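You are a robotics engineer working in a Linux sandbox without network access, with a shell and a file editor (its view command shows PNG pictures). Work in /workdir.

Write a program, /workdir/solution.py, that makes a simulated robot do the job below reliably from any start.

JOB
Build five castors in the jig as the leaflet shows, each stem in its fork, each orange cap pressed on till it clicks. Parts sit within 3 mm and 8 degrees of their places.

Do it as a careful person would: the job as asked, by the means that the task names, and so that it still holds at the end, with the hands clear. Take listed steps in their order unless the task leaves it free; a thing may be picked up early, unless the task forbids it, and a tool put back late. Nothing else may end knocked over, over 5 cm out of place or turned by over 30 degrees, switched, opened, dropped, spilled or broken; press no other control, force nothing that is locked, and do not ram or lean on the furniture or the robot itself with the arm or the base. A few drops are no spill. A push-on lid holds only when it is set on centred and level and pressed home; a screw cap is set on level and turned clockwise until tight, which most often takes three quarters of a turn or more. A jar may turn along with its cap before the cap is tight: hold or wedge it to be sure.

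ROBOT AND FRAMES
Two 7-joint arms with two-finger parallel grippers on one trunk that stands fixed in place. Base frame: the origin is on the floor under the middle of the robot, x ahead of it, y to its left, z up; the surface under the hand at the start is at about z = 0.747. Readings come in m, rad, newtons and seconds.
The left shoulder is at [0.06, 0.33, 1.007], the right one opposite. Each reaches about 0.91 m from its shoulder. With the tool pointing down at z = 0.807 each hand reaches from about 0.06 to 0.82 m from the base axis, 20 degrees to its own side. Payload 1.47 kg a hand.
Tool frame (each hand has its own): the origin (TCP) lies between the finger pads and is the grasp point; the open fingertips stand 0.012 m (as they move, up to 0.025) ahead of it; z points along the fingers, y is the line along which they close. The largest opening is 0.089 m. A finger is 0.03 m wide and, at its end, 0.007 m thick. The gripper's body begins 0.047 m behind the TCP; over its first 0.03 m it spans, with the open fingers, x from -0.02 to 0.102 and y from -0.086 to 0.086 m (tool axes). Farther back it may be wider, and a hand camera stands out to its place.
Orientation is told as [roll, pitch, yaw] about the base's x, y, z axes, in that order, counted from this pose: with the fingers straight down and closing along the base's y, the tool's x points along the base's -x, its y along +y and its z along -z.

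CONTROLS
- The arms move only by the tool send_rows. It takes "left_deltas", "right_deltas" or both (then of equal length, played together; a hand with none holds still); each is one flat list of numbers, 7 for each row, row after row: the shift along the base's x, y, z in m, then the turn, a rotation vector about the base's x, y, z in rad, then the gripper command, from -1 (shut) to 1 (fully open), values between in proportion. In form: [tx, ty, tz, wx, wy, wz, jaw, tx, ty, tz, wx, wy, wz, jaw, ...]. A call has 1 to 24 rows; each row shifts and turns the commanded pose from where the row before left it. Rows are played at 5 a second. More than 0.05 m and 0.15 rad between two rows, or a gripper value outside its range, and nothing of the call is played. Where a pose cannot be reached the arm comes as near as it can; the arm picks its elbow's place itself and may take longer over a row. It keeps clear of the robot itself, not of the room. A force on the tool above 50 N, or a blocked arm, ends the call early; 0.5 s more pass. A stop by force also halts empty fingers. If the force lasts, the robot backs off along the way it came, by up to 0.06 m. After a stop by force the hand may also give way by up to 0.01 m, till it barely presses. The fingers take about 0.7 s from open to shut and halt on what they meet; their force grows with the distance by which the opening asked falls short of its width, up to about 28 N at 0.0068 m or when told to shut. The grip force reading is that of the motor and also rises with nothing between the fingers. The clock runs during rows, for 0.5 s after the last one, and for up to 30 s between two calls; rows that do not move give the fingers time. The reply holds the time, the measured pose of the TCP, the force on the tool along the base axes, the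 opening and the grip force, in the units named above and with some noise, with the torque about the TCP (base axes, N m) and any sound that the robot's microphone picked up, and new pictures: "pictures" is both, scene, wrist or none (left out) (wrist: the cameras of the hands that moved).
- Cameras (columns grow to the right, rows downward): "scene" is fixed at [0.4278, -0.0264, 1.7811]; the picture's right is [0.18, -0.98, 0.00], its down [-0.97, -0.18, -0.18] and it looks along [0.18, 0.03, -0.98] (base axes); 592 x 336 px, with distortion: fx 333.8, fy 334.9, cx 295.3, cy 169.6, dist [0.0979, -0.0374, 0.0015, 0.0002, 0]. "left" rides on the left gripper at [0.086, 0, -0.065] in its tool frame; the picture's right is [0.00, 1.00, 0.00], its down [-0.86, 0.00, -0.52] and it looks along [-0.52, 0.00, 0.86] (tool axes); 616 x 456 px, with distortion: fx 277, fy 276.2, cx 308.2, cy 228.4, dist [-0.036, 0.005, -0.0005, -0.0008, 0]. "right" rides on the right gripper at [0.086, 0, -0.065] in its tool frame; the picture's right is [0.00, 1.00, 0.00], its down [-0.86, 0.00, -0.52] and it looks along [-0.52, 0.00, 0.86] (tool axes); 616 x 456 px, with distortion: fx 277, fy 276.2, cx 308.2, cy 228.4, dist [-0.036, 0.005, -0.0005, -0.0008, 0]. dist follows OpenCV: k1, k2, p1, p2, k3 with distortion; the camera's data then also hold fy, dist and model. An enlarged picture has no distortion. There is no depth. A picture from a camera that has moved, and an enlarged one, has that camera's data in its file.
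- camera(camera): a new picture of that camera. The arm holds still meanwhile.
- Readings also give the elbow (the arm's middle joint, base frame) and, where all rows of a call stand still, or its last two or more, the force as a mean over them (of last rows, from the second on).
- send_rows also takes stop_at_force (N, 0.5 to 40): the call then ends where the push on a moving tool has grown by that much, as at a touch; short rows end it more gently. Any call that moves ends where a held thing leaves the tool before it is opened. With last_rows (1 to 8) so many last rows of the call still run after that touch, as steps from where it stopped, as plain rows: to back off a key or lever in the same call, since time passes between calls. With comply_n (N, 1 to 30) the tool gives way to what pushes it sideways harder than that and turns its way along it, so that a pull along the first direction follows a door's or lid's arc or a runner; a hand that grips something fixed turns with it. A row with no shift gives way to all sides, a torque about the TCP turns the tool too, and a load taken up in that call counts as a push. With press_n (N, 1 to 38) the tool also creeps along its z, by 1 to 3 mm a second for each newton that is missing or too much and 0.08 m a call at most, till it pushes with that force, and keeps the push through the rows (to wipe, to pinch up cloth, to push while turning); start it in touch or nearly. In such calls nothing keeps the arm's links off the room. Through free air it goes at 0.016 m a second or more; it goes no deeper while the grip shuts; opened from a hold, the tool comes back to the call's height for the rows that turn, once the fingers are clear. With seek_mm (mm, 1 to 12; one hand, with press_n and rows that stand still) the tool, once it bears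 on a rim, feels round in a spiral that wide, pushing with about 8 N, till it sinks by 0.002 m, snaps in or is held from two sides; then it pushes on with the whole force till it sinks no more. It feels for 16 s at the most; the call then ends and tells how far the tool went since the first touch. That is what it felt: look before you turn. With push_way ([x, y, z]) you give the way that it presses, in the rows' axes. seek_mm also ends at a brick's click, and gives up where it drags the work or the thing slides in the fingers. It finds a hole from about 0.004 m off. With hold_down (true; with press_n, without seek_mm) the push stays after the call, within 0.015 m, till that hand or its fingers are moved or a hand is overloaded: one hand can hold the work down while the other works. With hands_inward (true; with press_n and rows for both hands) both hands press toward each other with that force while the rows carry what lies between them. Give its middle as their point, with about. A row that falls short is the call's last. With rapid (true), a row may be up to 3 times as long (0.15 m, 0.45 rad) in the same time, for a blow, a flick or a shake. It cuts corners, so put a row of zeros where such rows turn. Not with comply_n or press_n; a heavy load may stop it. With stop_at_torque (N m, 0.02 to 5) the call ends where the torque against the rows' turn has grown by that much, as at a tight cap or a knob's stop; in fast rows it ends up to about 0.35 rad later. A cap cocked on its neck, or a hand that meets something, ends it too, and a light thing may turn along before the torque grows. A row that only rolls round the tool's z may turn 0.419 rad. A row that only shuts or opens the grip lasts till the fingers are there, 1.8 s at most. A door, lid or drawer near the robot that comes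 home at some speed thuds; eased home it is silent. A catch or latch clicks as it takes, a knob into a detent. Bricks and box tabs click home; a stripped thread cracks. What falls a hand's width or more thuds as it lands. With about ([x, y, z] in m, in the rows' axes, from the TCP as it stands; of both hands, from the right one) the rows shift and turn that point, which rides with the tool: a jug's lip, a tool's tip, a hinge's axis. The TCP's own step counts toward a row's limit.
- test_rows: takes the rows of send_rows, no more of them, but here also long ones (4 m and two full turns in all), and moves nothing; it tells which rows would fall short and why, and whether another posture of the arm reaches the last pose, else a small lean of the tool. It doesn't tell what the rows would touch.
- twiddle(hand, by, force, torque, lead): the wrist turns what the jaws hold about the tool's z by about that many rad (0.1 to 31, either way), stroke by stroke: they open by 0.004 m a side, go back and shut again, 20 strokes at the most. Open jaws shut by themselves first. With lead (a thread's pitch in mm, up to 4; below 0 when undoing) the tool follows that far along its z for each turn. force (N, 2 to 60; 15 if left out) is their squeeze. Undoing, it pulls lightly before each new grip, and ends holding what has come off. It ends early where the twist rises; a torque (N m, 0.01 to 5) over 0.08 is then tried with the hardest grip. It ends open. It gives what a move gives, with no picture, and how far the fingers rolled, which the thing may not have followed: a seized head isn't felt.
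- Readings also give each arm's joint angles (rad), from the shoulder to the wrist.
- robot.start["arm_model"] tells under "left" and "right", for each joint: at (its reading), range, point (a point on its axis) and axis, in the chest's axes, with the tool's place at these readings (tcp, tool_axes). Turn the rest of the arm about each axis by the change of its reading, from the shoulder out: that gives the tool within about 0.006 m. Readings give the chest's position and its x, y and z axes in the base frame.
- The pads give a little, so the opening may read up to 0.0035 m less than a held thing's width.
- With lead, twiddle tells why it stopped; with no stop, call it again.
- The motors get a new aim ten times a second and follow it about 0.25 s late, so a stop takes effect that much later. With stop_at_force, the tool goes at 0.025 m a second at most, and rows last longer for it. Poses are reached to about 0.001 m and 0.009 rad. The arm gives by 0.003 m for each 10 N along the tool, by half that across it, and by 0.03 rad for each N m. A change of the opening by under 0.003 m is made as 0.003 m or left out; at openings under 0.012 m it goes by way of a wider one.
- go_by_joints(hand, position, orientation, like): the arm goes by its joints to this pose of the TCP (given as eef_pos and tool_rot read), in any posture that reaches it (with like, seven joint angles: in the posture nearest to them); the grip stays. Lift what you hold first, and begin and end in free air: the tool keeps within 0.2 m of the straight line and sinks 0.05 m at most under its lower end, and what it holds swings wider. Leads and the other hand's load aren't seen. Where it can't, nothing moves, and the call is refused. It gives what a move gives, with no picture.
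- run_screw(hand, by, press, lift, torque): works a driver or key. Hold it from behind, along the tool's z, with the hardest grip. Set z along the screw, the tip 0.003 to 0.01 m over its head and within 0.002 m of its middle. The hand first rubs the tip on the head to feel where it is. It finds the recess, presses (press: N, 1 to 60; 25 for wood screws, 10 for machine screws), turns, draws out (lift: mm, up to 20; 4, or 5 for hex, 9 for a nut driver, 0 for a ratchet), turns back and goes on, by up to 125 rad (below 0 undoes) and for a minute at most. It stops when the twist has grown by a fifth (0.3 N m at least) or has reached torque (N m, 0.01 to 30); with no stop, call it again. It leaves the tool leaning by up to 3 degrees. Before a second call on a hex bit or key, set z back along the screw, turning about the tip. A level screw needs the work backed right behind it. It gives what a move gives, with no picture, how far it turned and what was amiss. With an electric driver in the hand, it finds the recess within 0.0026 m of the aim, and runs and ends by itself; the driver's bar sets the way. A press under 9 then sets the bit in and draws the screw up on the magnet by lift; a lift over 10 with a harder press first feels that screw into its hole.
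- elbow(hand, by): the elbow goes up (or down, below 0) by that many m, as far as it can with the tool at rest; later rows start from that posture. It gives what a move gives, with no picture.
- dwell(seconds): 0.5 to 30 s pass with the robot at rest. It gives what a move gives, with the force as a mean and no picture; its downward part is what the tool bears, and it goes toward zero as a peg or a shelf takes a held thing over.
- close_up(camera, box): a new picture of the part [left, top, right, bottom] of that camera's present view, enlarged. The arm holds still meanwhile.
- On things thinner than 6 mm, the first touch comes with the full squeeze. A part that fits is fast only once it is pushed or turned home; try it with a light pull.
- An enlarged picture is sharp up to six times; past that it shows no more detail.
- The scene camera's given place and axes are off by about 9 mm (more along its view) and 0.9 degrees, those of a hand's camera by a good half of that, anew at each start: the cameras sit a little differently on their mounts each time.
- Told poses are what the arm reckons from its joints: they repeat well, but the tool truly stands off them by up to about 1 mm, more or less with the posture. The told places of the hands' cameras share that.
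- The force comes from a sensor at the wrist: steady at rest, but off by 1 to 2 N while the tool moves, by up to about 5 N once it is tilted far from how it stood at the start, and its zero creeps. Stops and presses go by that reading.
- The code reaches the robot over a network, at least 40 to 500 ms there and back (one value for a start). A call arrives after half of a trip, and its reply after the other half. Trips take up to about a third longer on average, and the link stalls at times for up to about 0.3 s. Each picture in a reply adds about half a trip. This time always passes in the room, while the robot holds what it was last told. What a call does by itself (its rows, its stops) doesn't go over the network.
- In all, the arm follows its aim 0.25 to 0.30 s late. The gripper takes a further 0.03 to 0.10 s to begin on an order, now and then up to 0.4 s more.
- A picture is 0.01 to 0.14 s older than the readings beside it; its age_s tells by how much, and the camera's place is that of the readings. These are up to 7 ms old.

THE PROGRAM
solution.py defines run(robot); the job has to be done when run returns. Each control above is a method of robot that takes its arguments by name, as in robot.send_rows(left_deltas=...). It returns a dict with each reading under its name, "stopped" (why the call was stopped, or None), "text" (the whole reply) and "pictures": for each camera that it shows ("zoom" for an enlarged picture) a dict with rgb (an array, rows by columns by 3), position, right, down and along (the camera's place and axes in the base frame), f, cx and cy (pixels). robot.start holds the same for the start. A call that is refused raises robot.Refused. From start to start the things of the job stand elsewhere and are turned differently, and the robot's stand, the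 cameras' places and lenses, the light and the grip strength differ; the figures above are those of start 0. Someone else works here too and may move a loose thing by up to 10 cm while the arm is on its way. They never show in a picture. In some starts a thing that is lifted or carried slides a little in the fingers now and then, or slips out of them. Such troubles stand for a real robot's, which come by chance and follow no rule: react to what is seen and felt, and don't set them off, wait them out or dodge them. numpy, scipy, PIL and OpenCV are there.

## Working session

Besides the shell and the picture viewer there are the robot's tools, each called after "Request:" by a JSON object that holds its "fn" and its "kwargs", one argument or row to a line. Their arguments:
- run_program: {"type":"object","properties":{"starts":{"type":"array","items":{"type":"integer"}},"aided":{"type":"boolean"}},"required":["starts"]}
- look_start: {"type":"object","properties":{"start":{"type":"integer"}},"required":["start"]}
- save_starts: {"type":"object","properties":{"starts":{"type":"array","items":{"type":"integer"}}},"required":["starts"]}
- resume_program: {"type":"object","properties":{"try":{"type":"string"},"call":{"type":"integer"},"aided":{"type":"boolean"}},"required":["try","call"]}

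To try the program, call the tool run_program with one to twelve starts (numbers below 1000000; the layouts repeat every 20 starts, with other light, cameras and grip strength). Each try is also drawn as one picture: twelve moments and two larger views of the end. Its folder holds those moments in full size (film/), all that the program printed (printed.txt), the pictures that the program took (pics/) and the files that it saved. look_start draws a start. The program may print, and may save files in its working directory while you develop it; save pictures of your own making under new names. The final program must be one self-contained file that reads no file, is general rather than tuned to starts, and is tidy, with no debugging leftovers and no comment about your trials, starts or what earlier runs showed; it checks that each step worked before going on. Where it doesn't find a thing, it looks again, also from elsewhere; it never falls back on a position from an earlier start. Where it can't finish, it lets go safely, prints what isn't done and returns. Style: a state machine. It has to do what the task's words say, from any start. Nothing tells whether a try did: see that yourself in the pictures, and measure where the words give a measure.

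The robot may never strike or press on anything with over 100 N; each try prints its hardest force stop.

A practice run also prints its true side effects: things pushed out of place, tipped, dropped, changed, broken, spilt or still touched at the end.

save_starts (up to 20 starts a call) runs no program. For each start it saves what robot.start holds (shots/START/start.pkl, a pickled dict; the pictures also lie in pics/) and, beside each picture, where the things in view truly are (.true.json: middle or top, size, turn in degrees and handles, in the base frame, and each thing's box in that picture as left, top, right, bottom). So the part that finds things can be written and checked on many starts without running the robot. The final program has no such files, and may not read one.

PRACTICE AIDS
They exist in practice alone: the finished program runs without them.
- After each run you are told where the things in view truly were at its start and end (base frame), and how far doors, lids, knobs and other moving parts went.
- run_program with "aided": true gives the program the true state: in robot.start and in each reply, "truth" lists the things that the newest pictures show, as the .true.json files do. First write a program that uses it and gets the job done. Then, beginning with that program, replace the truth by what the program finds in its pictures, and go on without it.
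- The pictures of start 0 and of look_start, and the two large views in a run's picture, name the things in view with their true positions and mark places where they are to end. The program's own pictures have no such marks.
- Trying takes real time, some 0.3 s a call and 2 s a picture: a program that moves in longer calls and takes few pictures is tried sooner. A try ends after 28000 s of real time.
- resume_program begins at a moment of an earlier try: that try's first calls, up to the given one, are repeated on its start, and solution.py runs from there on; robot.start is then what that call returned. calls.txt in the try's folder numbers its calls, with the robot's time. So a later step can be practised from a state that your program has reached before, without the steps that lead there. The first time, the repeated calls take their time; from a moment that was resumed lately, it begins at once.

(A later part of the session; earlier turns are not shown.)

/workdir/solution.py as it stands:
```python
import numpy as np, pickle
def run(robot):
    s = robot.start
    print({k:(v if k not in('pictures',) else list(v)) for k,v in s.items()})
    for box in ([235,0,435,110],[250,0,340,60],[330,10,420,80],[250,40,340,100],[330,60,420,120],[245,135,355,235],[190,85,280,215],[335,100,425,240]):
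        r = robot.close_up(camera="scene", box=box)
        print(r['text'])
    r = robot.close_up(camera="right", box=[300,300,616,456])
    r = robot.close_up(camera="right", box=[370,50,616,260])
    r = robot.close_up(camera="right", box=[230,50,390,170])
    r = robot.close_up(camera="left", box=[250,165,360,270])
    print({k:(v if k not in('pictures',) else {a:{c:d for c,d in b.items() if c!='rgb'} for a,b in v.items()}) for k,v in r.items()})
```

View /workdir/pics/a.png

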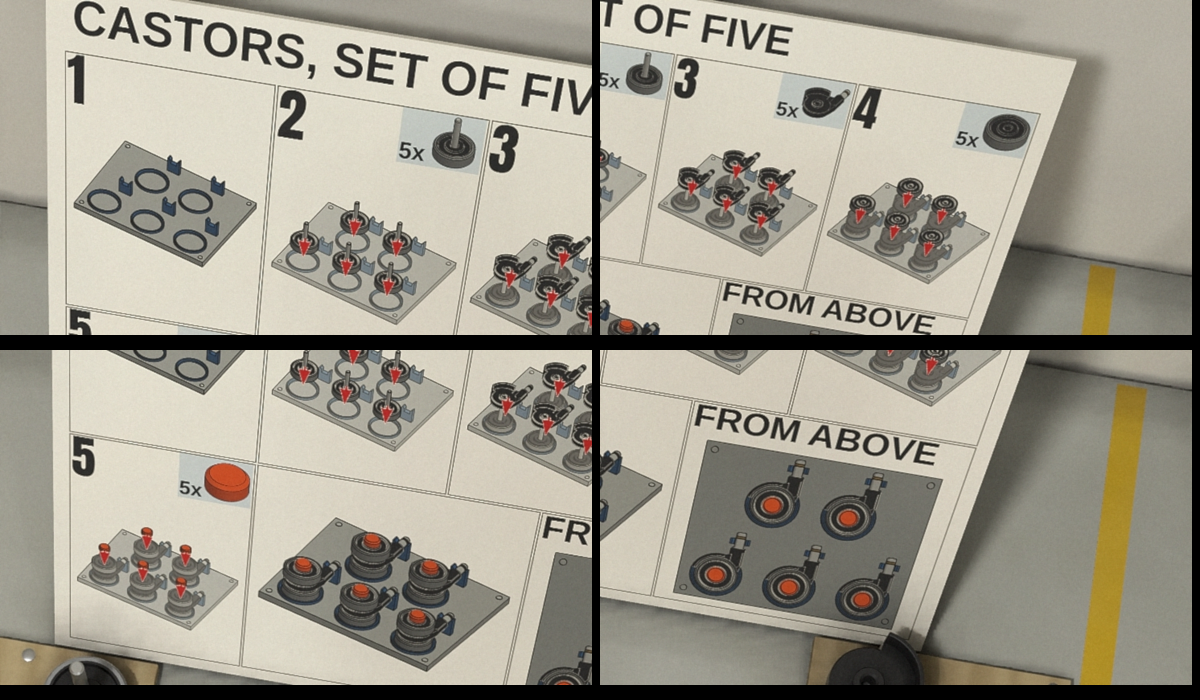

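View /workdir/pics/sc0.png

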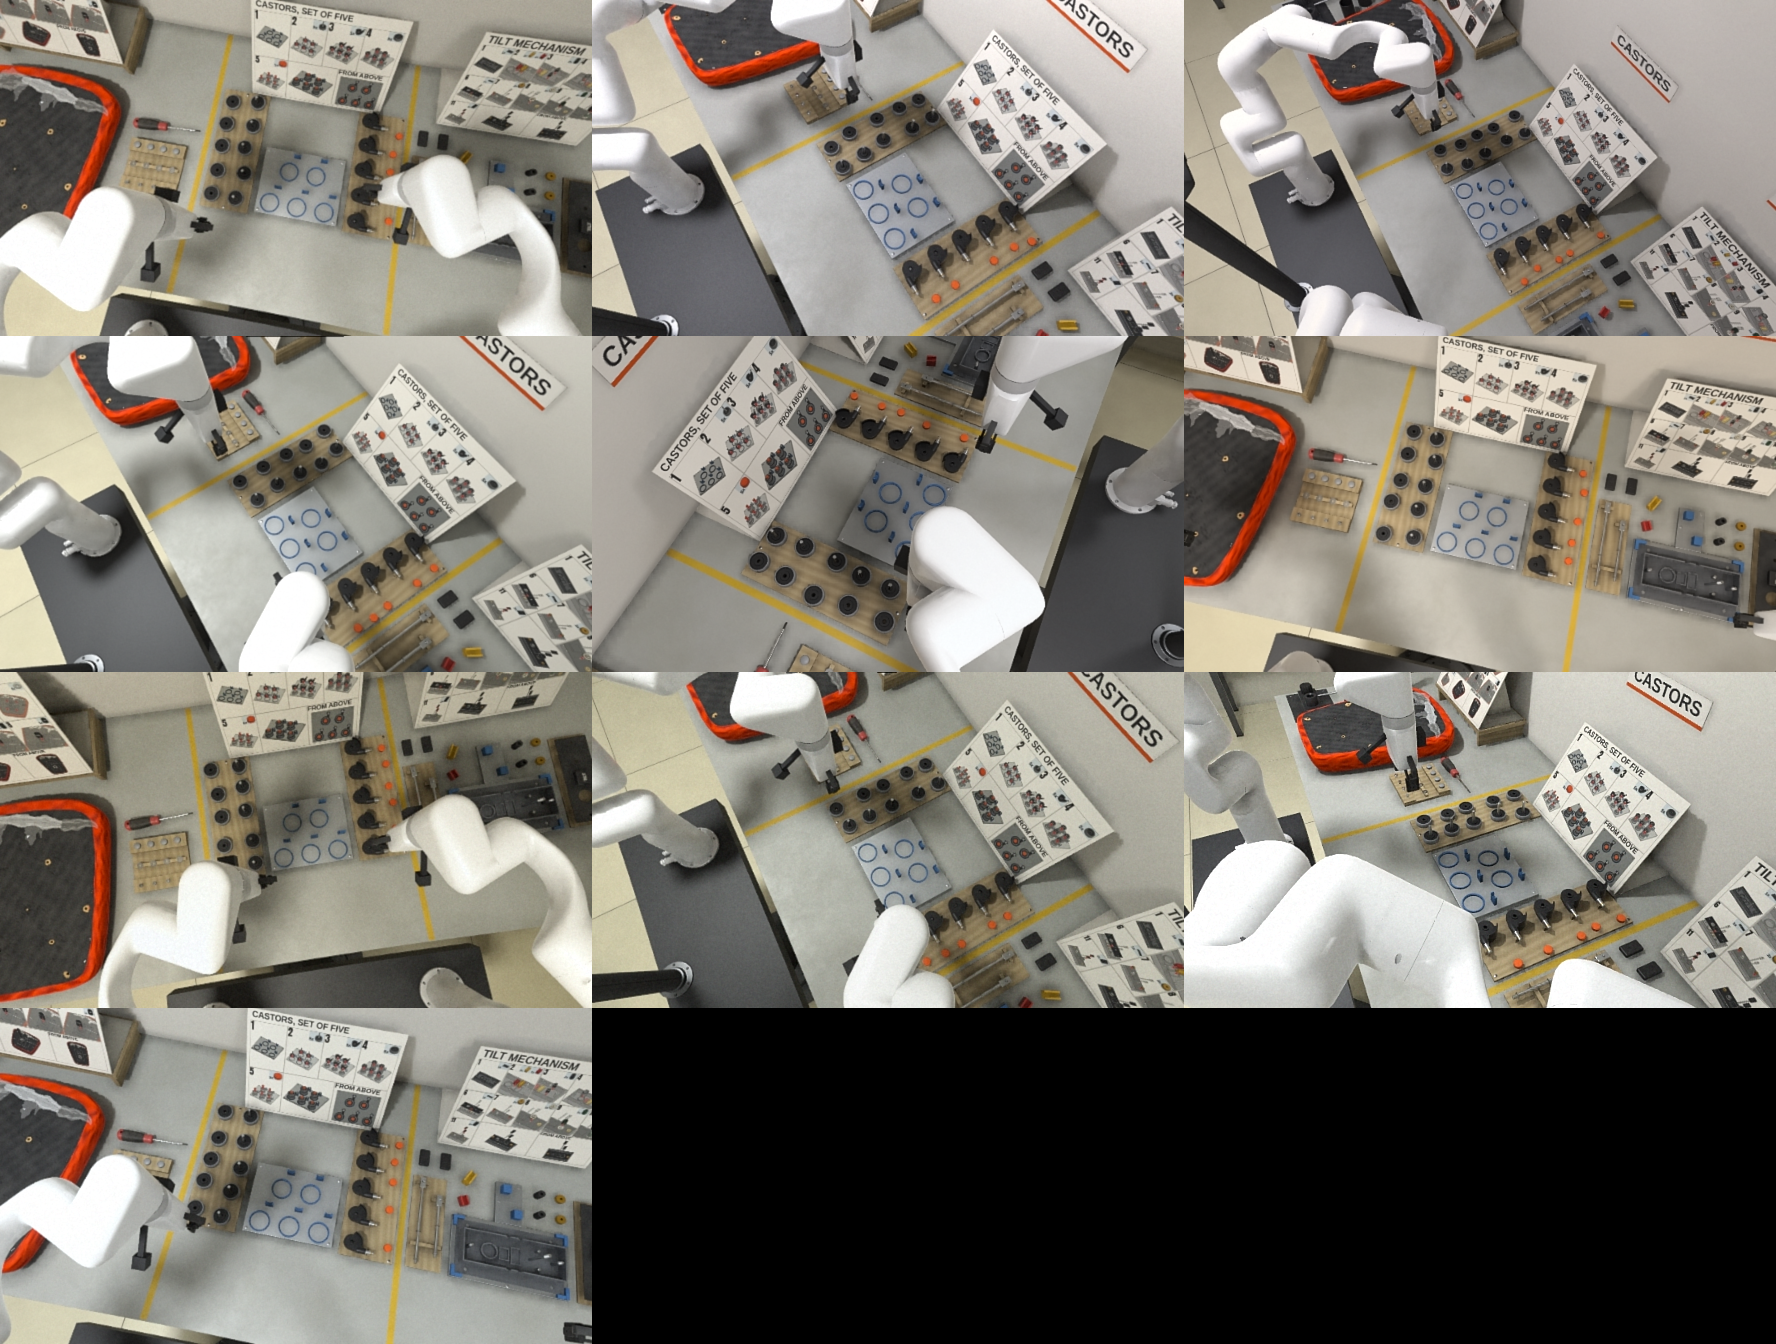

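View /workdir/pics/sc1.png

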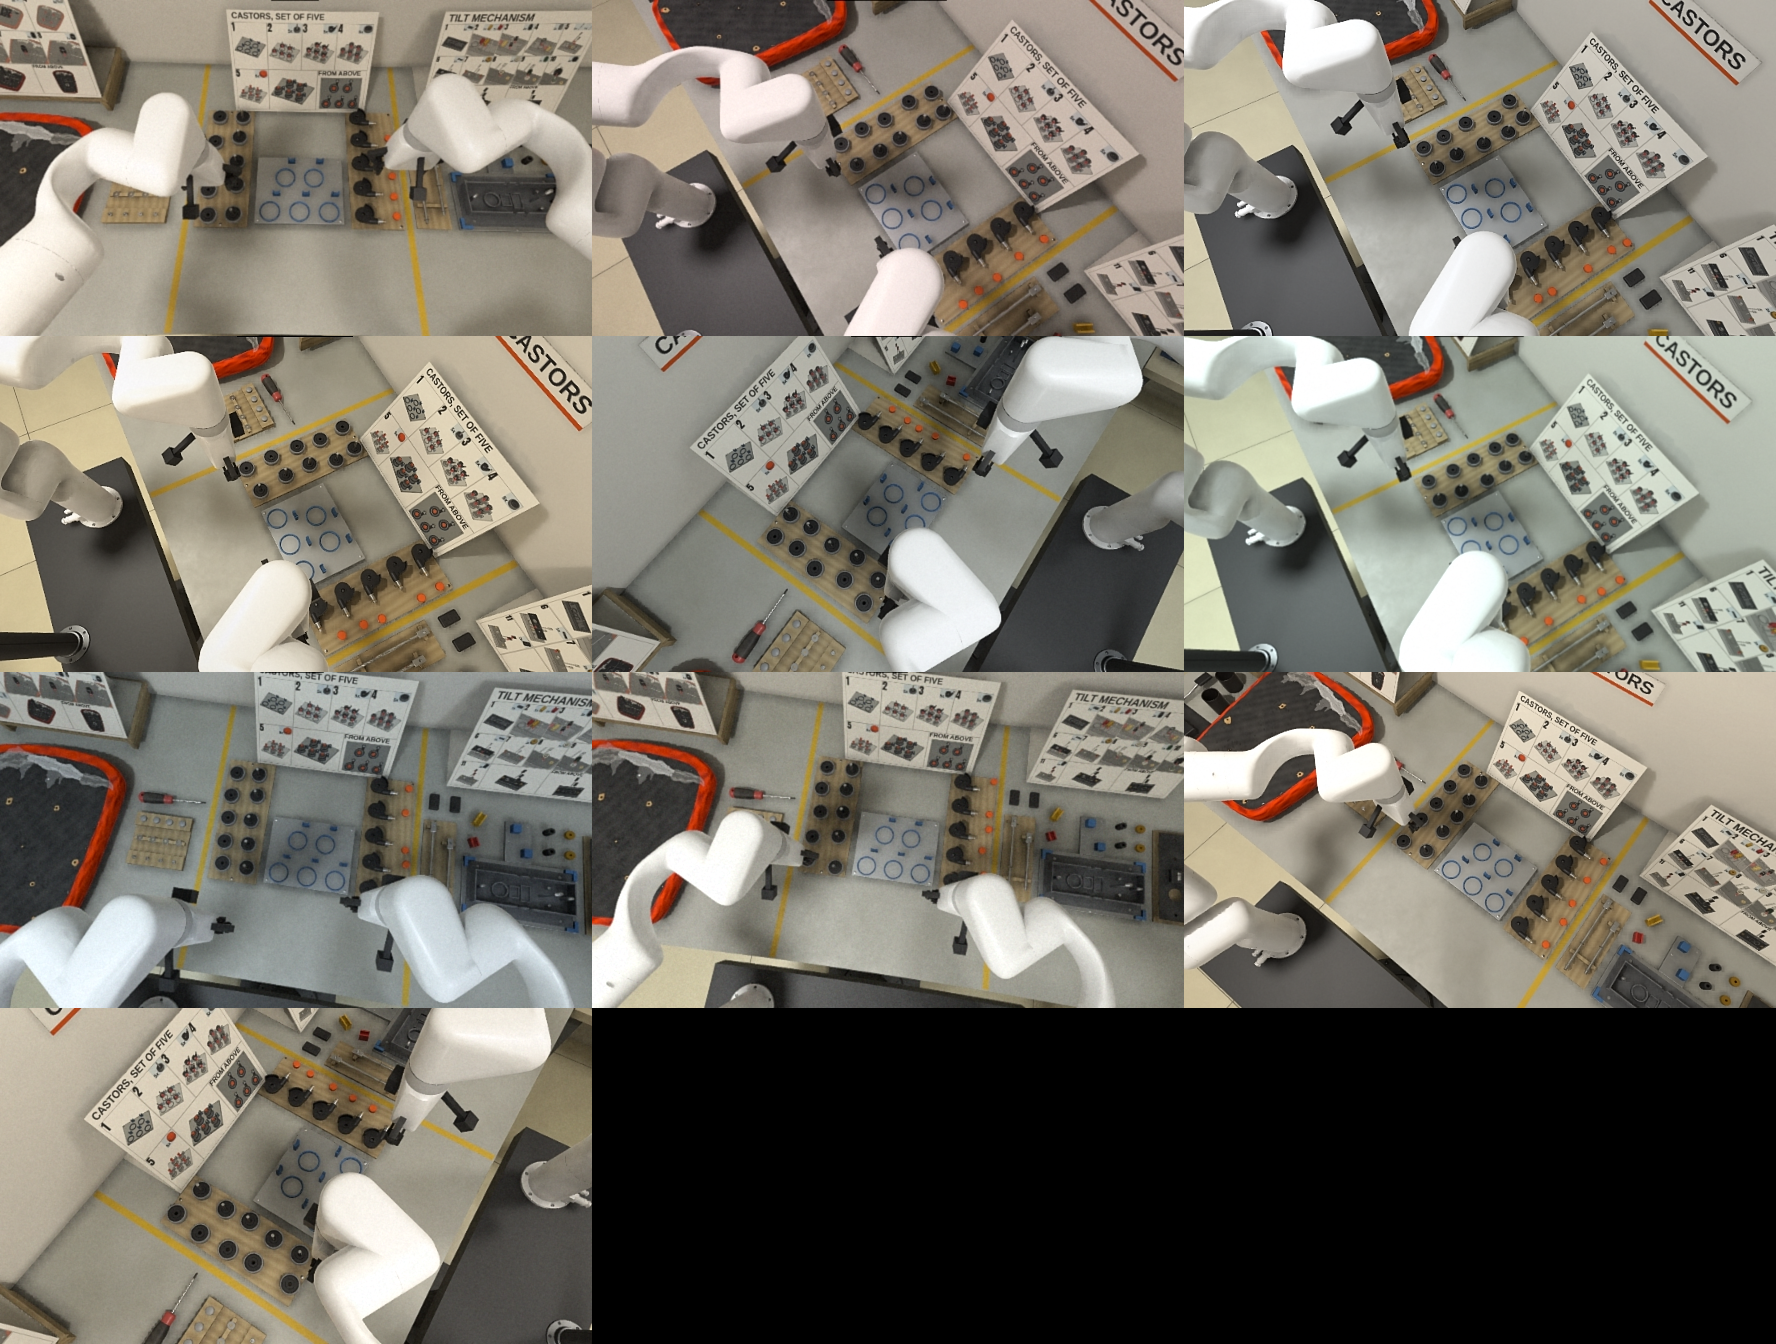

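```bash
cd /workdir; python3 -c "
import json,pickle,numpy as np
np.set_printoptions(precision=3,suppress=True,linewidth=200)
for i in range(20):
  s=pickle.load(open(f'shots/{i}/start.pkl','rb'))
  T={}
  for c in ('scene','left','right'):
    for t in json.load(open(f'shots/{i}/pics/000_{c}.true.json'))['things']:
      T[(t['name'],tuple(t['centre']))]=t
  print(i,s['left_eef_pos'],s['left_tool_rot'],s['right_eef_pos'],s['right_tool_rot'],s['chest position'],s['chest axes'][0])
  for n in sorted({k[0] for k in T}):
    print('   ',n,' '.join('(%.3f %.3f %.0f)'%(k[1][0],k[1][1],T[k]['yaw']) for k in sorted(T) if k[0]==n), {k[1][2] for k in T if k[0]==n})
  p=s['pictures']
  if i<6: print('   ',[(c,p[c]['rgb'].shape,p[c]['f'],p[c]['cx'],p[c]['cy'],p[c].get('dist')) for c in p])
"
```

```text
0 [0.4128, 0.2108, 1.0787] [-0.004, -0.002, 0.007] [0.5546, -0.2427, 1.0003] [0.0, 0.0, 0.0] [0.0002, 0.0002, 1.0071] [1.0, 0.0004, 0.0]
    axle cap (0.515 -0.302 -94) {0.753}
    axle wheel (0.500 0.170 -88) (0.580 0.159 -102) (0.660 0.175 -88) (0.735 0.163 -90) (0.815 0.163 -90) {0.777}
    castor body (0.496 -0.218 -180) (0.576 -0.218 -180) (0.656 -0.218 -180) (0.736 -0.218 -180) (0.816 -0.218 -180) {0.767}
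    plain wheel (0.501 0.245 -96) (0.575 0.243 -90) (0.654 0.246 -93) (0.727 0.248 -84) (0.802 0.243 -91) {0.756}
    [('scene', (336, 592, 3), 333.8, 295.3, 169.6, array([ 0.098, -0.037,  0.002,  0.   ,  0.   ])), ('right', (456, 616, 3), 277.0, 308.2, 228.4, array([-0.036,  0.005, -0.001, -0.001,  0.   ])), ('left', (456, 616, 3), 277.0, 308.2, 228.4, array([-0.036,  0.005, -0.001, -0.001,  0.   ]))]
1 [0.5621, 0.2472, 0.9939] [0.002, -0.002, 0.002] [0.3571, -0.5986, 1.0951] [0.0, 0.0, 0.0] [-0.0001, -0.0, 1.007] [1.0, 0.0004, 0.0]
    axle cap (0.513 -0.292 -92) {0.753}
    axle wheel (0.489 0.158 -90) (0.566 0.164 -82) (0.640 0.175 -85) (0.739 0.164 -91) (0.813 0.164 -85) {0.777}
    castor body (0.496 -0.218 -180) (0.576 -0.218 -180) (0.656 -0.218 -180) (0.736 -0.218 -180) (0.816 -0.218 -180) {0.767}
    plain wheel (0.491 0.234 -86) (0.564 0.251 -89) (0.663 0.250 -92) (0.745 0.249 -82) (0.815 0.243 -90) {0.756}
    [('scene', (336, 592, 3), 406.7, 295.3, 169.6, array([ 0.098, -0.037,  0.002,  0.   ,  0.   ])), ('right', (456, 616, 3), 277.0, 308.2, 228.4, array([-0.036,  0.005, -0.001, -0.001,  0.   ])), ('left', (456, 616, 3), 277.0, 308.2, 228.4, array([-0.036,  0.005, -0.001, -0.001,  0.   ]))]
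2 [0.4802, 0.2342, 1.0077] [0.0, -0.002, 0.002] [0.3573, -0.5982, 1.082] [0.0, 0.0, 0.0] [-0.0001, -0.0001, 1.0068] [1.0, 0.0004, 0.0]
    axle cap (0.521 -0.304 -97) {0.753}
    axle wheel (0.492 0.170 -87) (0.564 0.152 -90) (0.643 0.160 -78) (0.739 0.170 -96) (0.815 0.163 -90) {0.777}
    castor body (0.496 -0.218 -180) (0.576 -0.218 -180) (0.656 -0.218 -180) (0.736 -0.218 -180) (0.816 -0.218 -180) {0.767}
    plain wheel (0.506 0.252 -97) (0.583 0.237 -108) (0.655 0.243 -90) (0.725 0.242 -93) (0.823 0.252 -90) {0.756}
    [('scene', (336, 592, 3), 442.7, 295.3, 169.6, array([ 0.098, -0.037,  0.002,  0.   ,  0.   ])), ('right', (456, 616, 3), 277.0, 308.2, 228.4, array([-0.036,  0.005, -0.001, -0.001,  0.   ])), ('left', (456, 616, 3), 277.0, 308.2, 228.4, array([-0.036,  0.005, -0.001, -0.001,  0.   ]))]
3 [0.4648, 0.2559, 1.032] [0.002, -0.001, 0.0] [0.4128, -0.2092, 1.0296] [0.0, 0.0, 0.0] [0.0001, 0.0, 1.0071] [1.0, 0.0004, 0.0]
    axle cap (0.540 -0.303 -89) {0.753}
    axle wheel (0.505 0.162 -97) (0.584 0.172 -97) (0.666 0.166 -82) (0.740 0.155 -94) (0.811 0.173 -92) {0.777}
    castor body (0.496 -0.218 -180) (0.576 -0.218 -180) (0.656 -0.218 -180) (0.736 -0.218 -180) (0.816 -0.218 -180) {0.767}
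    plain wheel (0.491 0.245 -83) (0.579 0.248 -89) (0.665 0.246 -92) (0.737 0.238 -81) (0.818 0.252 -95) {0.756}
    [('scene', (336, 592, 3), 355.4, 295.3, 169.6, array([ 0.098, -0.037,  0.002,  0.   ,  0.   ])), ('right', (456, 616, 3), 277.0, 308.2, 228.4, array([-0.036,  0.005, -0.001, -0.001,  0.   ])), ('left', (456, 616, 3), 277.0, 308.2, 228.4, array([-0.036,  0.005, -0.001, -0.001,  0.   ]))]
4 [0.4271, 0.1779, 1.0453] [0.0, 0.0, 0.0] [0.4343, -0.1596, 1.0433] [0.0, 0.0, 0.0] [-0.0001, -0.0001, 1.0069] [1.0, 0.0004, 0.0]
    axle cap (0.497 -0.294 -98) {0.753}
    axle wheel (0.505 0.161 -93) (0.581 0.163 -88) (0.650 0.158 -89) (0.738 0.158 -86) (0.815 0.163 -90) {0.777}
    castor body (0.496 -0.218 -180) (0.576 -0.218 -180) (0.656 -0.218 -180) (0.736 -0.218 -180) (0.816 -0.218 -180) {0.767}
    plain wheel (0.487 0.235 -86) (0.577 0.237 -87) (0.661 0.251 -85) (0.745 0.240 -103) (0.820 0.236 -84) {0.756}
    [('scene', (336, 592, 3), 413.6, 295.3, 169.6, array([ 0.098, -0.037,  0.002,  0.   ,  0.   ])), ('right', (456, 616, 3), 277.0, 308.2, 228.4, array([-0.036,  0.005, -0.001, -0.001,  0.   ])), ('left', (456, 616, 3), 277.0, 308.2, 228.4, array([-0.036,  0.005, -0.001, -0.001,  0.   ]))]
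5 [0.349, 0.6074, 1.0921] [0.0, 0.0, 0.0] [0.4429, -0.6764, 1.0077] [0.0, 0.0, 0.0] [0.0001, -0.0001, 1.007] [1.0, 0.0004, 0.0]
    axle cap (0.528 -0.291 -108) {0.753}
    axle wheel (0.496 0.162 -103) (0.579 0.170 -112) (0.654 0.167 -86) (0.736 0.157 -90) (0.807 0.169 -84) {0.777}
    castor body (0.496 -0.218 -180) (0.576 -0.218 -180) (0.656 -0.218 -180) (0.736 -0.218 -180) (0.816 -0.218 -180) {0.767}
    plain wheel (0.488 0.250 -88) (0.586 0.254 -91) (0.655 0.243 -90) (0.740 0.243 -97) (0.815 0.243 -90) {0.756}
    [('scene', (336, 592, 3), 442.7, 295.3, 169.6, array([ 0.098, -0.037,  0.002,  0.   ,  0.   ])), ('right', (456, 616, 3), 277.0, 308.2, 228.4, array([-0.036,  0.005, -0.001, -0.001,  0.   ])), ('left', (456, 616, 3), 277.0, 308.2, 228.4, array([-0.036,  0.005, -0.001, -0.001,  0.   ]))]
6 [0.4354, 0.1577, 1.0455] [0.0, 0.0, 0.0] [0.4829, -0.2269, 0.9911] [0.0, 0.0, 0.002] [0.0001, -0.0001, 1.0071] [1.0, 0.0004, 0.0]
    axle cap (0.543 -0.291 -102) {0.753}
    axle wheel (0.503 0.153 -91) (0.573 0.153 -89) (0.670 0.162 -90) (0.747 0.160 -85) (0.815 0.163 -90) {0.777}
    castor body (0.496 -0.218 -180) (0.576 -0.218 -180) (0.656 -0.218 -180) (0.736 -0.218 -180) (0.816 -0.218 -180) {0.767}
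    plain wheel (0.500 0.239 -92) (0.570 0.242 -99) (0.660 0.238 -94) (0.734 0.240 -72) (0.816 0.252 -84) {0.756}
7 [0.4843, 0.2262, 1.0009] [0.0, -0.004, 0.002] [0.4458, -0.21, 1.0097] [0.002, 0.0, 0.0] [-0.0, 0.0, 1.007] [1.0, 0.0004, 0.0]
    axle cap (0.506 -0.288 -93) {0.753}
    axle wheel (0.496 0.168 -89) (0.566 0.169 -102) (0.645 0.166 -91) (0.741 0.164 -108) (0.815 0.163 -90) {0.777}
    castor body (0.496 -0.218 -180) (0.576 -0.218 -180) (0.656 -0.218 -180) (0.736 -0.218 -180) (0.816 -0.218 -180) {0.767}
    plain wheel (0.484 0.239 -88) (0.584 0.244 -92) (0.655 0.243 -88) (0.745 0.246 -92) (0.815 0.243 -90) {0.756}
8 [0.4372, 0.152, 1.0074] [0.0, 0.0, 0.002] [0.4421, -0.6771, 0.9985] [0.002, 0.0, 0.002] [-0.0, 0.0, 1.0071] [1.0, 0.0004, 0.0]
    axle cap (0.527 -0.305 -91) {0.753}
    axle wheel (0.492 0.171 -87) (0.561 0.175 -87) (0.634 0.175 -95) (0.720 0.176 -90) (0.794 0.151 -90) {0.777}
    castor body (0.496 -0.218 -180) (0.576 -0.218 -180) (0.656 -0.218 -180) (0.736 -0.218 -180) (0.816 -0.218 -180) {0.767}
    plain wheel (0.497 0.247 -90) (0.575 0.243 -90) (0.641 0.251 -93) (0.735 0.243 -90) (0.811 0.244 -74) {0.756}
9 [0.4131, 0.2082, 1.0475] [0.0, 0.0, 0.0] [0.3574, -0.5985, 1.0952] [0.0, 0.002, 0.0] [0.0, 0.0001, 1.0069] [1.0, 0.0004, 0.0]
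    axle cap (0.502 -0.299 -81) {0.753}
    axle wheel (0.496 0.172 -87) (0.572 0.164 -84) (0.645 0.153 -92) (0.730 0.163 -80) (0.815 0.163 -90) {0.777}
    castor body (0.496 -0.218 -180) (0.576 -0.218 -180) (0.656 -0.218 -180) (0.736 -0.218 -180) (0.816 -0.218 -180) {0.767}
    plain wheel (0.504 0.250 -88) (0.589 0.248 -88) (0.656 0.245 -89) (0.726 0.241 -97) (0.815 0.243 -90) {0.756}
10 [0.4941, 0.1907, 0.9917] [0.0, 0.0, 0.0] [0.5366, -0.2407, 0.9935] [0.0, 0.0, 0.0] [-0.0001, 0.0002, 1.007] [1.0, 0.0004, 0.0]
    axle cap (0.497 -0.296 -84) {0.753}
    axle wheel (0.494 0.168 -87) (0.582 0.166 -96) (0.657 0.171 -96) (0.741 0.169 -90) (0.815 0.163 -90) {0.777}
    castor body (0.496 -0.218 -180) (0.576 -0.218 -180) (0.656 -0.218 -180) (0.736 -0.218 -180) (0.816 -0.218 -180) {0.767}
    plain wheel (0.490 0.237 -85) (0.565 0.245 -89) (0.646 0.244 -96) (0.724 0.242 -90) (0.815 0.237 -91) {0.756}
11 [0.4355, 0.1575, 0.9933] [0.0, 0.0, 0.002] [0.4304, -0.1709, 1.072] [-0.002, -0.002, 0.0] [0.0001, 0.0001, 1.007] [1.0, 0.0004, 0.0]
    axle cap (0.535 -0.304 -96) {0.753}
    axle wheel (0.507 0.167 -93) (0.587 0.165 -87) (0.657 0.166 -83) (0.748 0.171 -85) (0.815 0.163 -90) {0.777}
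    castor body (0.496 -0.218 -180) (0.576 -0.218 -180) (0.656 -0.218 -180) (0.736 -0.218 -180) (0.816 -0.218 -180) {0.767}
    plain wheel (0.502 0.248 -92) (0.579 0.254 -89) (0.654 0.243 -97) (0.748 0.250 -89) (0.824 0.237 -92) {0.756}
12 [0.4238, 0.1859, 1.0433] [0.0, 0.0, 0.0] [0.411, -0.2133, 1.0767] [0.002, 0.0, -0.002] [-0.0, 0.0, 1.007] [1.0, 0.0004, 0.0]
    axle cap (0.544 -0.290 -105) {0.753}
    axle wheel (0.495 0.163 -90) (0.567 0.171 -96) (0.656 0.160 -100) (0.742 0.155 -87) (0.810 0.175 -94) {0.777}
    castor body (0.496 -0.218 -180) (0.576 -0.218 -180) (0.656 -0.218 -180) (0.736 -0.218 -180) (0.816 -0.218 -180) {0.767}
    plain wheel (0.493 0.241 -86) (0.563 0.245 -97) (0.645 0.250 -96) (0.734 0.223 -89) (0.807 0.248 -76) {0.756}
13 [0.436, 0.1562, 1.0373] [0.0, -0.002, 0.0] [0.4192, -0.1963, 1.0599] [0.0, 0.0, 0.0] [-0.0, -0.0002, 1.007] [1.0, 0.0004, 0.0]
    axle cap (0.522 -0.293 -107) {0.753}
    axle wheel (0.498 0.164 -88) (0.586 0.176 -84) (0.667 0.177 -91) (0.745 0.152 -89) (0.815 0.163 -90) {0.777}
    castor body (0.496 -0.218 -180) (0.576 -0.218 -180) (0.656 -0.218 -180) (0.736 -0.218 -180) (0.816 -0.218 -180) {0.767}
    plain wheel (0.489 0.249 -86) (0.573 0.251 -85) (0.659 0.248 -93) (0.735 0.238 -91) (0.818 0.245 -91) {0.756}
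14 [0.435, 0.157, 1.0462] [-0.002, 0.0, 0.0] [0.4349, -0.159, 1.0705] [0.0, -0.001, 0.0] [-0.0002, 0.0001, 1.0071] [1.0, 0.0004, 0.0]
    axle cap (0.495 -0.290 -76) {0.753}
    axle wheel (0.501 0.169 -84) (0.585 0.153 -92) (0.663 0.166 -100) (0.743 0.159 -93) (0.815 0.163 -90) {0.777}
    castor body (0.496 -0.218 -180) (0.576 -0.218 -180) (0.656 -0.218 -180) (0.736 -0.218 -180) (0.816 -0.218 -180) {0.767}
    plain wheel (0.497 0.240 -93) (0.576 0.221 -93) (0.661 0.244 -90) (0.737 0.229 -89) (0.809 0.239 -100) {0.756}
15 [0.4217, 0.1897, 1.0273] [0.0, 0.0, 0.0] [0.4122, -0.2107, 1.081] [0.0, 0.0, 0.0] [-0.0002, 0.0002, 1.0068] [1.0, 0.0004, 0.0]
    axle cap (0.504 -0.305 -98) {0.753}
    axle wheel (0.499 0.166 -94) (0.573 0.159 -85) (0.663 0.152 -89) (0.739 0.167 -85) (0.815 0.163 -90) {0.777}
    castor body (0.496 -0.218 -180) (0.576 -0.218 -180) (0.656 -0.218 -180) (0.736 -0.218 -180) (0.816 -0.218 -180) {0.767}
    plain wheel (0.499 0.242 -91) (0.586 0.239 -100) (0.664 0.241 -92) (0.747 0.243 -89) (0.815 0.243 -90) {0.756}
16 [0.3502, 0.176, 1.0986] [0.0, 0.0, 0.001] [0.4275, -0.1769, 1.0624] [0.0, 0.0, 0.0] [-0.0, 0.0001, 1.007] [1.0, 0.0004, 0.0]
    axle cap (0.536 -0.288 -85) {0.753}
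    axle wheel (0.505 0.163 -96) (0.577 0.171 -89) (0.652 0.176 -93) (0.733 0.170 -94) (0.803 0.176 -88) {0.777}
    castor body (0.496 -0.218 -180) (0.576 -0.218 -180) (0.656 -0.218 -180) (0.736 -0.218 -180) (0.816 -0.218 -180) {0.767}
    plain wheel (0.508 0.237 -88) (0.575 0.243 -90) (0.650 0.247 -91) (0.723 0.250 -92) (0.799 0.245 -96) {0.756}
17 [0.4799, 0.2355, 1.0011] [0.0, 0.0, 0.002] [0.4289, -0.1729, 1.0206] [0.0, 0.002, 0.0] [-0.0001, 0.0001, 1.0068] [1.0, 0.0004, 0.0]
    axle cap (0.528 -0.301 -98) {0.753}
    axle wheel (0.486 0.160 -91) (0.585 0.167 -93) (0.663 0.165 -89) (0.740 0.166 -85) (0.810 0.159 -88) {0.777}
    castor body (0.496 -0.218 -180) (0.576 -0.218 -180) (0.656 -0.218 -180) (0.736 -0.218 -180) (0.816 -0.218 -180) {0.767}
    plain wheel (0.500 0.249 -83) (0.572 0.248 -87) (0.656 0.237 -85) (0.733 0.246 -85) (0.806 0.241 -87) {0.756}
18 [0.4929, 0.2052, 0.9942] [0.0, 0.0, 0.0] [0.4431, -0.6762, 1.0006] [0.0, 0.0, 0.0] [-0.0, 0.0001, 1.0071] [1.0, 0.0004, 0.0]
    axle cap (0.499 -0.295 -76) {0.753}
    axle wheel (0.503 0.164 -86) (0.586 0.165 -89) (0.656 0.161 -85) (0.727 0.167 -85) (0.808 0.178 -91) {0.777}
    castor body (0.496 -0.218 -180) (0.576 -0.218 -180) (0.656 -0.218 -180) (0.736 -0.218 -180) (0.816 -0.218 -180) {0.767}
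    plain wheel (0.484 0.243 -89) (0.577 0.249 -86) (0.650 0.245 -89) (0.728 0.250 -90) (0.806 0.250 -86) {0.756}
19 [0.4397, 0.1437, 1.0182] [0.0, 0.0, 0.0] [0.4434, -0.133, 1.0411] [-0.002, 0.0, 0.0] [-0.0001, 0.0, 1.0071] [1.0, 0.0, 0.0]
    axle cap (0.540 -0.292 -96) {0.753}
    axle wheel (0.500 0.161 -103) (0.575 0.163 -90) (0.651 0.157 -95) (0.721 0.164 -91) (0.804 0.155 -90) {0.777}
    castor body (0.496 -0.218 180) (0.576 -0.218 180) (0.656 -0.218 180) (0.736 -0.218 180) (0.816 -0.218 180) {0.767}
    plain wheel (0.483 0.233 -89) (0.586 0.238 -98) (0.656 0.245 -94) (0.739 0.248 -91) (0.820 0.239 -94) {0.756}
```

```bash
cd /workdir; python3 -c "
import json,pickle,numpy as np
from scipy.spatial.transform import Rotation as Ro
np.set_printoptions(precision=4,suppress=True,linewidth=200)
R0=np.diag([-1.,1,-1])
for i in range(0,20,2):
  s=pickle.load(open(f'shots/{i}/start.pkl','rb'))
  o=[]
  for h in ('left','right'):
    R=Ro.from_euler('xyz',s[h+'_tool_rot']).as_matrix()@R0
    p=s['pictures'][h]
    o+= [R.T@(p['position']-s[h+'_eef_pos']), R.T@p['along']]
  print(i,*o, p['f'],p['cx'])
print(s['pictures']['left'].keys(), s.keys())
from PIL import Image
W=Image.new('RGB',(616*3,456*2))
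for k,i in enumerate((1,6,8,11,15,16)): W.paste(Image.open(f'shots/{i}/pics/000_left.png'),((k%3)*616,(k//3)*456))
W.resize((1386,684)).save('pics/a.png')
"; python3 -c "import cv2,scipy,sys;print(cv2.__version__,scipy.__version__,sys.version)"
```

```text
0 [ 0.0863  0.0007 -0.0636] [-0.5172 -0.0001  0.8559] [ 0.0856  0.0004 -0.0636] [-0.5172 -0.0005  0.8558] 277.0 308.2
2 [ 0.0864  0.0007 -0.0639] [-0.5161  0.0004  0.8565] [ 0.0853  0.0005 -0.0638] [-0.516   0.0006  0.8566] 277.0 308.2
4 [ 0.0881  0.0005 -0.06  ] [-0.5181  0.0004  0.8553] [ 0.0854  0.0004 -0.0636] [-0.5179  0.0007  0.8554] 277.0 308.2
6 [ 0.0864  0.0005 -0.0639] [-0.5167  0.0009  0.8562] [ 0.0851  0.0005 -0.0634] [-0.5168 -0.0001  0.8561] 277.0 308.2
8 [ 0.0862  0.0007 -0.0637] [-0.5166  0.0009  0.8563] [ 0.0855  0.0005 -0.0634] [-0.5159  0.0005  0.8567] 277.0 308.2
10 [ 0.0864  0.0004 -0.064 ] [-0.5171  0.0008  0.8559] [ 0.0853  0.0007 -0.0636] [-0.5168  0.0013  0.8561] 277.0 308.2
12 [ 0.0864  0.0006 -0.0638] [-0.5167  0.001   0.8562] [ 0.0852  0.0007 -0.0635] [-0.5165  0.0008  0.8563] 277.0 308.2
14 [ 0.0863  0.0007 -0.0638] [-0.5176  0.0006  0.8557] [ 0.0852  0.0006 -0.0637] [-0.5175 -0.0007  0.8557] 277.0 308.2
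16 [ 0.0865  0.0003 -0.0639] [-0.5165  0.0002  0.8564] [ 0.0852  0.0004 -0.0635] [-0.5174 -0.0006  0.8558] 277.0 308.2
18 [ 0.0866  0.0007 -0.0638] [-0.5181 -0.0002  0.8553] [ 0.0855  0.0005 -0.0638] [-0.5181 -0.0007  0.8553] 277.0 308.2
dict_keys(['position', 'right', 'down', 'along', 'f', 'cx', 'cy', 'fy', 'dist', 'model', 'age_s', 'rgb']) dict_keys(['stopped', 'text', 't', 'left_eef_pos', 'left_tool_rot', 'left_force', 'left_torque', 'left_finger_gap', 'left_finger_force', 'left_joint angles', 'left_elbow', 'right_eef_pos', 'right_tool_rot', 'right_force', 'right_torque', 'right_finger_gap', 'right_finger_force', 'right_joint angles', 'right_elbow', 'chest position', 'chest axes', 'pictures', 'arm_model'])
4.12.0 1.16.1 3.13.15 (main, Aug  5 2026, 12:25:43) [GCC 15.3.0]
```

View /workdir/pics/a.png

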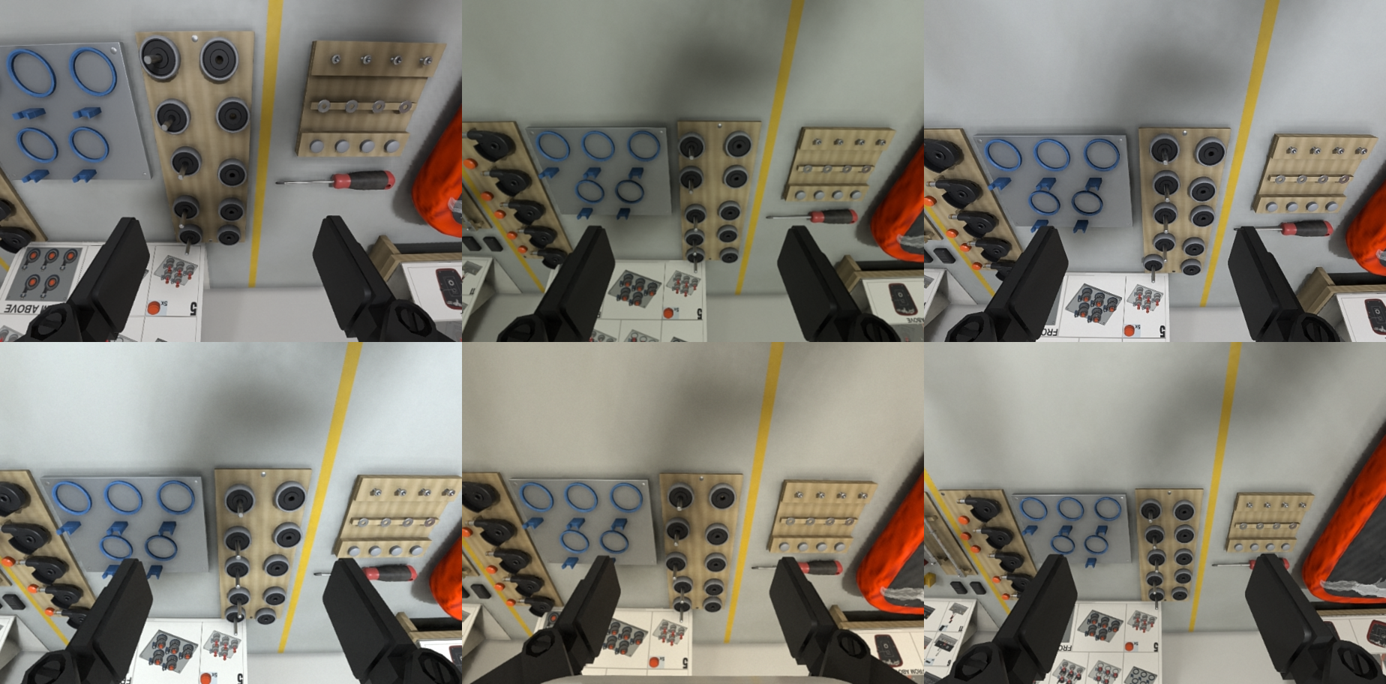

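```bash
mkdir -p /workdir/dev; cd /workdir; cat > dev/base.py <<'EOF'
import numpy as np, pickle, os, math
from scipy.spatial.transform import Rotation as Rot
np.set_printoptions(precision=4, suppress=True, linewidth=200)
R0 = np.diag([-1., 1, -1])
def rot(yaw=0, pitch=0, roll=0):
    return Rot.from_euler('z', yaw).as_matrix() @ Rot.from_euler('xy', [roll, pitch]).as_matrix() @ R0
LOG = []
class Arm:
    def __init__(s, robot, hand):
        s.robot, s.hand = robot, hand
        s.jaw = 1.0
        s.read(robot.start)
        s.cp, s.cR = s.p.copy(), s.R.copy()
    def read(s, r):
        h = s.hand
        s.p = np.array(r[h + '_eef_pos']); s.R = Rot.from_euler('xyz', r[h + '_tool_rot']).as_matrix() @ R0
        s.r = r
        LOG.append((h, r))
        return r
    def move(s, p=None, R=None, jaw=None, step=0.04, pictures='none', extra=0, rel='cmd', **kw):
        p0, Ra = (s.cp, s.cR) if rel == 'cmd' else (s.p, s.R)
        p = p0 if p is None else np.array(p, float); R = Ra if R is None else R
        if jaw is not None: s.jaw = jaw
        d = p - p0; w = Rot.from_matrix(R @ Ra.T).as_rotvec()
        n = max(1, math.ceil(np.linalg.norm(d) / step), math.ceil(np.linalg.norm(w) / 0.14))
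        rows = [list(d / n) + list(w / n) + [s.jaw]] * n + [[0] * 6 + [s.jaw]] * extra
        while rows:
            part, rows = rows[:24], rows[24:]
            r = s.robot.send_rows(**{s.hand + '_deltas': [float(x) for q in part for x in q]}, pictures=pictures if not rows else 'none', **kw)
            s.read(r)
            if r['stopped']: break
        s.cp, s.cR = p, R
        h = s.hand
        print(h, 't', r['t'], 'aim', p, 'err mm', np.round((s.p - p) * 1e3, 1), 'rot', np.round(Rot.from_matrix(s.R @ R.T).as_rotvec(), 3), 'F', r[h + '_force'], 'gap', r[h + '_finger_gap'], r[h + '_finger_force'], r['stopped'])
        if r['stopped']: s.cp, s.cR = s.p.copy(), s.R.copy()
        return r
    def zoom(s, box):
        return s.read(s.robot.close_up(camera=s.hand, box=box))
def dump():
    pickle.dump(LOG, open('log.pkl', 'wb'))
EOF
cat > dev/e1.py <<'EOF'
def run(robot):
    print(os.getcwd(), os.listdir('.'))
    L, R = Arm(robot, 'left'), Arm(robot, 'right')
    L.move([0.42, 0.35, 1.0], rot())
    R.move([0.62, -0.03, 0.92], rot(), pictures='wrist')
    print(R.r['text'])
    R.move(); R.move(); R.move(extra=4)
    R.move([0.62, -0.03, 0.86], rot(), pictures='wrist')
    R.move([0.62, 0.03, 0.88], rot(0.8), pictures='wrist')
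    R.move([0.58, 0.03, 0.88], rot(1.57), pictures='wrist')
    R.move([0.62, -0.06, 0.88], rot(-0.8), pictures='wrist')
    R.move([0.58, -0.06, 0.88], rot(-1.57), pictures='wrist')
    R.move([0.56, -0.03, 0.88], rot(0, -0.5), pictures='wrist')
    R.move([0.62, -0.03, 0.90], rot(0, 0.5), pictures='wrist')
    R.move([0.66, -0.23, 0.88], rot(0), pictures='wrist')
    R.move([0.55, -0.22, 0.83], rot(0), pictures='wrist')
    R.zoom([208, 90, 408, 240])
    R.move([0.50, -0.22, 0.83], rot(0, -0.6), pictures='wrist')
    R.zoom([208, 170, 408, 320])
    R.move([0.50, -0.22, 0.83], rot(1.2, -0.3), pictures='wrist')
    R.zoom([208, 170, 408, 320])
    R.move([0.50, -0.22, 0.83], rot(-1.2, -0.3), pictures='wrist')
    R.zoom([208, 170, 408, 320])
    R.move([0.45, -0.35, 0.95], rot(0))
    L.move([0.62, 0.0, 0.92], rot(), pictures='wrist')
    L.move([0.62, -0.06, 0.88], rot(-0.8), pictures='wrist')
    L.move([0.62, 0.03, 0.88], rot(0.8), pictures='wrist')
    L.move([0.66, 0.2, 0.90], rot(0), pictures='wrist')
    L.move([0.54, 0.2, 0.85], rot(0), pictures='wrist')
    L.zoom([170, 90, 440, 290])
    L.move([0.49, 0.2, 0.85], rot(0, -0.5), pictures='wrist')
    L.zoom([170, 130, 440, 330])
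    dump()
EOF
cat dev/base.py dev/e1.py > solution.py
```

```text
(no output)
```

Request:
{"fn": "run_program", "kwargs": {
  "starts": [0]
}}

```text
start 0: the program crashed; ended at 28 s after 15 calls; force stops 0; side effects: none; picture: runs/003_start0/film.png
truly, at the start (base frame, m): axle wheel middle [0.5, 0.17, 0.777], turned -88.0 degrees; castor body middle [0.496, -0.218, 0.767], turned -180.0 degrees; plain wheel middle [0.501, 0.245, 0.756], turned -96.0 degrees; axle wheel middle [0.58, 0.159, 0.777], turned -102.0 degrees; castor body middle [0.576, -0.218, 0.767], turned -180.0 degrees; plain wheel middle [0.575, 0.243, 0.756], turned -90.0 degrees; axle wheel middle [0.66, 0.175, 0.777], turned -88.0 degrees; castor body middle [0.656, -0.218, 0.767], turned -180.0 degrees; plain wheel middle [0.654, 0.246, 0.756], turned -93.0 degrees; axle wheel middle [0.735, 0.163, 0.777], turned -90.0 degrees; castor body middle [0.736, -0.218, 0.767], turned -180.0 degrees; plain wheel middle [0.727, 0.248, 0.756], turned -84.0 degrees; axle wheel middle [0.815, 0.163, 0.777], turned -90.0 degrees; castor body middle [0.816, -0.218, 0.767], turned -180.0 degrees; plain wheel middle [0.802, 0.243, 0.756], turned -91.0 degrees; axle cap middle [0.515, -0.302, 0.753], turned -94.0 degrees
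truly, at the end (base frame, m): axle wheel middle [0.5, 0.17, 0.777], turned -88.0 degrees; castor body middle [0.496, -0.218, 0.767], turned -180.0 degrees; plain wheel middle [0.501, 0.245, 0.756], turned -96.0 degrees; axle wheel middle [0.58, 0.159, 0.777], turned -102.0 degrees; castor body middle [0.576, -0.218, 0.767], turned -180.0 degrees; plain wheel middle [0.575, 0.243, 0.756], turned -90.0 degrees; axle wheel middle [0.66, 0.175, 0.777], turned -88.0 degrees; castor body middle [0.656, -0.218, 0.767], turned -180.0 degrees; plain wheel middle [0.654, 0.246, 0.756], turned -93.0 degrees; axle wheel middle [0.735, 0.163, 0.777], turned -90.0 degrees; castor body middle [0.736, -0.218, 0.767], turned -180.0 degrees; plain wheel middle [0.727, 0.248, 0.756], turned -84.0 degrees; axle wheel middle [0.815, 0.163, 0.777], turned -90.0 degrees; castor body middle [0.816, -0.218, 0.767], turned -180.0 degrees; plain wheel middle [0.802, 0.243, 0.756], turned -91.0 degrees; axle cap middle [0.515, -0.302, 0.753], turned -94.0 degrees
int angles: [-0.155, 0.894, 1.082, 1.281, -0.773, 1.398, -2.264]
right_elbow: [0.3081, -0.322, 1.1719]
right joints allow a turn about the tool's z of: [5.76, -0.873]
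chest position: [0.0002, 0.0002, 1.0071]
chest axes: [[1.0, 0.0, 0.0], [0.0, 1.0, 0.0], [0.0, 0.0, 1.0]]
right t 6.0 aim [ 0.62 -0.03  0.92] err mm [-0.2  0.3  0.5] rot [0.    0.    0.002] F [-0.1, 0.1, 0.2] gap 0.0888 0.0 None
right t 6.8 aim [ 0.62 -0.03  0.92] err mm [-0.5  0.2 -0.2] rot [0.    0.    0.002] F [-0.2, 0.1, 0.1] gap 0.0888 0.1 None
right t 8.4 aim [ 0.62 -0.03  0.92] err mm [-0.5  0.2 -0.2] rot [0.    0.    0.002] F [-0.2, 0.1, 0.1] gap 0.0888 0.0 None
right t 9.5 aim [ 0.62 -0.03  0.86] err mm [-0.4  0.2  0.4] rot [ 0.    -0.001  0.   ] F [-0.3, 0.0, 0.2] gap 0.0888 0.1 None
right t 11.5 aim [0.62 0.03 0.88] err mm [-0.3  1.  -0.3] rot [ 0.002 -0.002 -0.001] F [0.1, 0.2, -0.1] gap 0.0888 0.0 None
right t 12.8 aim [0.58 0.03 0.88] err mm [28.8 -0.3  0. ] rot [ 0.001 -0.    -0.551] F [0.2, -0.1, 0.1] gap 0.0888 0.1 None
right t 16.9 aim [ 0.62 -0.06  0.88] err mm [29.   0.2  0. ] rot [ 0.     0.    -0.556] F [-0.3, 0.1, 0.2] gap 0.0888 0.2 None
right t 18.8 aim [ 0.58 -0.06  0.88] err mm [29.  -0.7 -0.3] rot [-0.003 -0.002 -0.558] F [-0.1, 0.0, -0.4] gap 0.0888 0.1 None
right t 21.9 aim [ 0.56 -0.03  0.88] err mm [28.5 -0.5 -0.5] rot [ 0.262 -0.    -0.482] F [-0.4, 0.1, -0.4] gap 0.0888 0.1 None
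right t 24.2 aim [ 0.62 -0.03  0.9 ] err mm [12.5 -0.2 -4.6] rot [-0.207 -0.229 -0.512] F [-0.1, -0.4, 0.2] gap 0.0888 0.0 None
right t 26.3 aim [ 0.66 -0.23  0.88] err mm [12.7 -0.4 -4.2] rot [ 0.067 -0.229 -0.55 ] F [-0.3, -0.3, 0.0] gap 0.0888 0.2 None
right t 27.8 aim [ 0.55 -0.22  0.83] err mm [12.6 -0.1 -4.4] rot [ 0.066 -0.231 -0.549] F [0.0, 0.0, -0.1] gap 0.0888 0.1 None
Traceback (most recent call last):
  File "solution.py", line 57, in run
    R.zoom([208, 90, 408, 240])
    ~~~~~~^^^^^^^^^^^^^^^^^^^^^
  File "solution.py", line 38, in zoom
    return s.read(s.robot.close_up(camera=s.hand, box=box))
           ~~~~~~^^^^^^^^^^^^^^^^^^^^^^^^^^^^^^^^^^^^^^^^^^
  File "solution.py", line 16, in read
    s.p = np.array(r[h + '_eef_pos']); s.R = Rot.from_euler('xyz', r[h + '_tool_rot']).as_matrix() @ R0
                   ~^^^^^^^^^^^^^^^^
KeyError: 'right_eef_pos'
```

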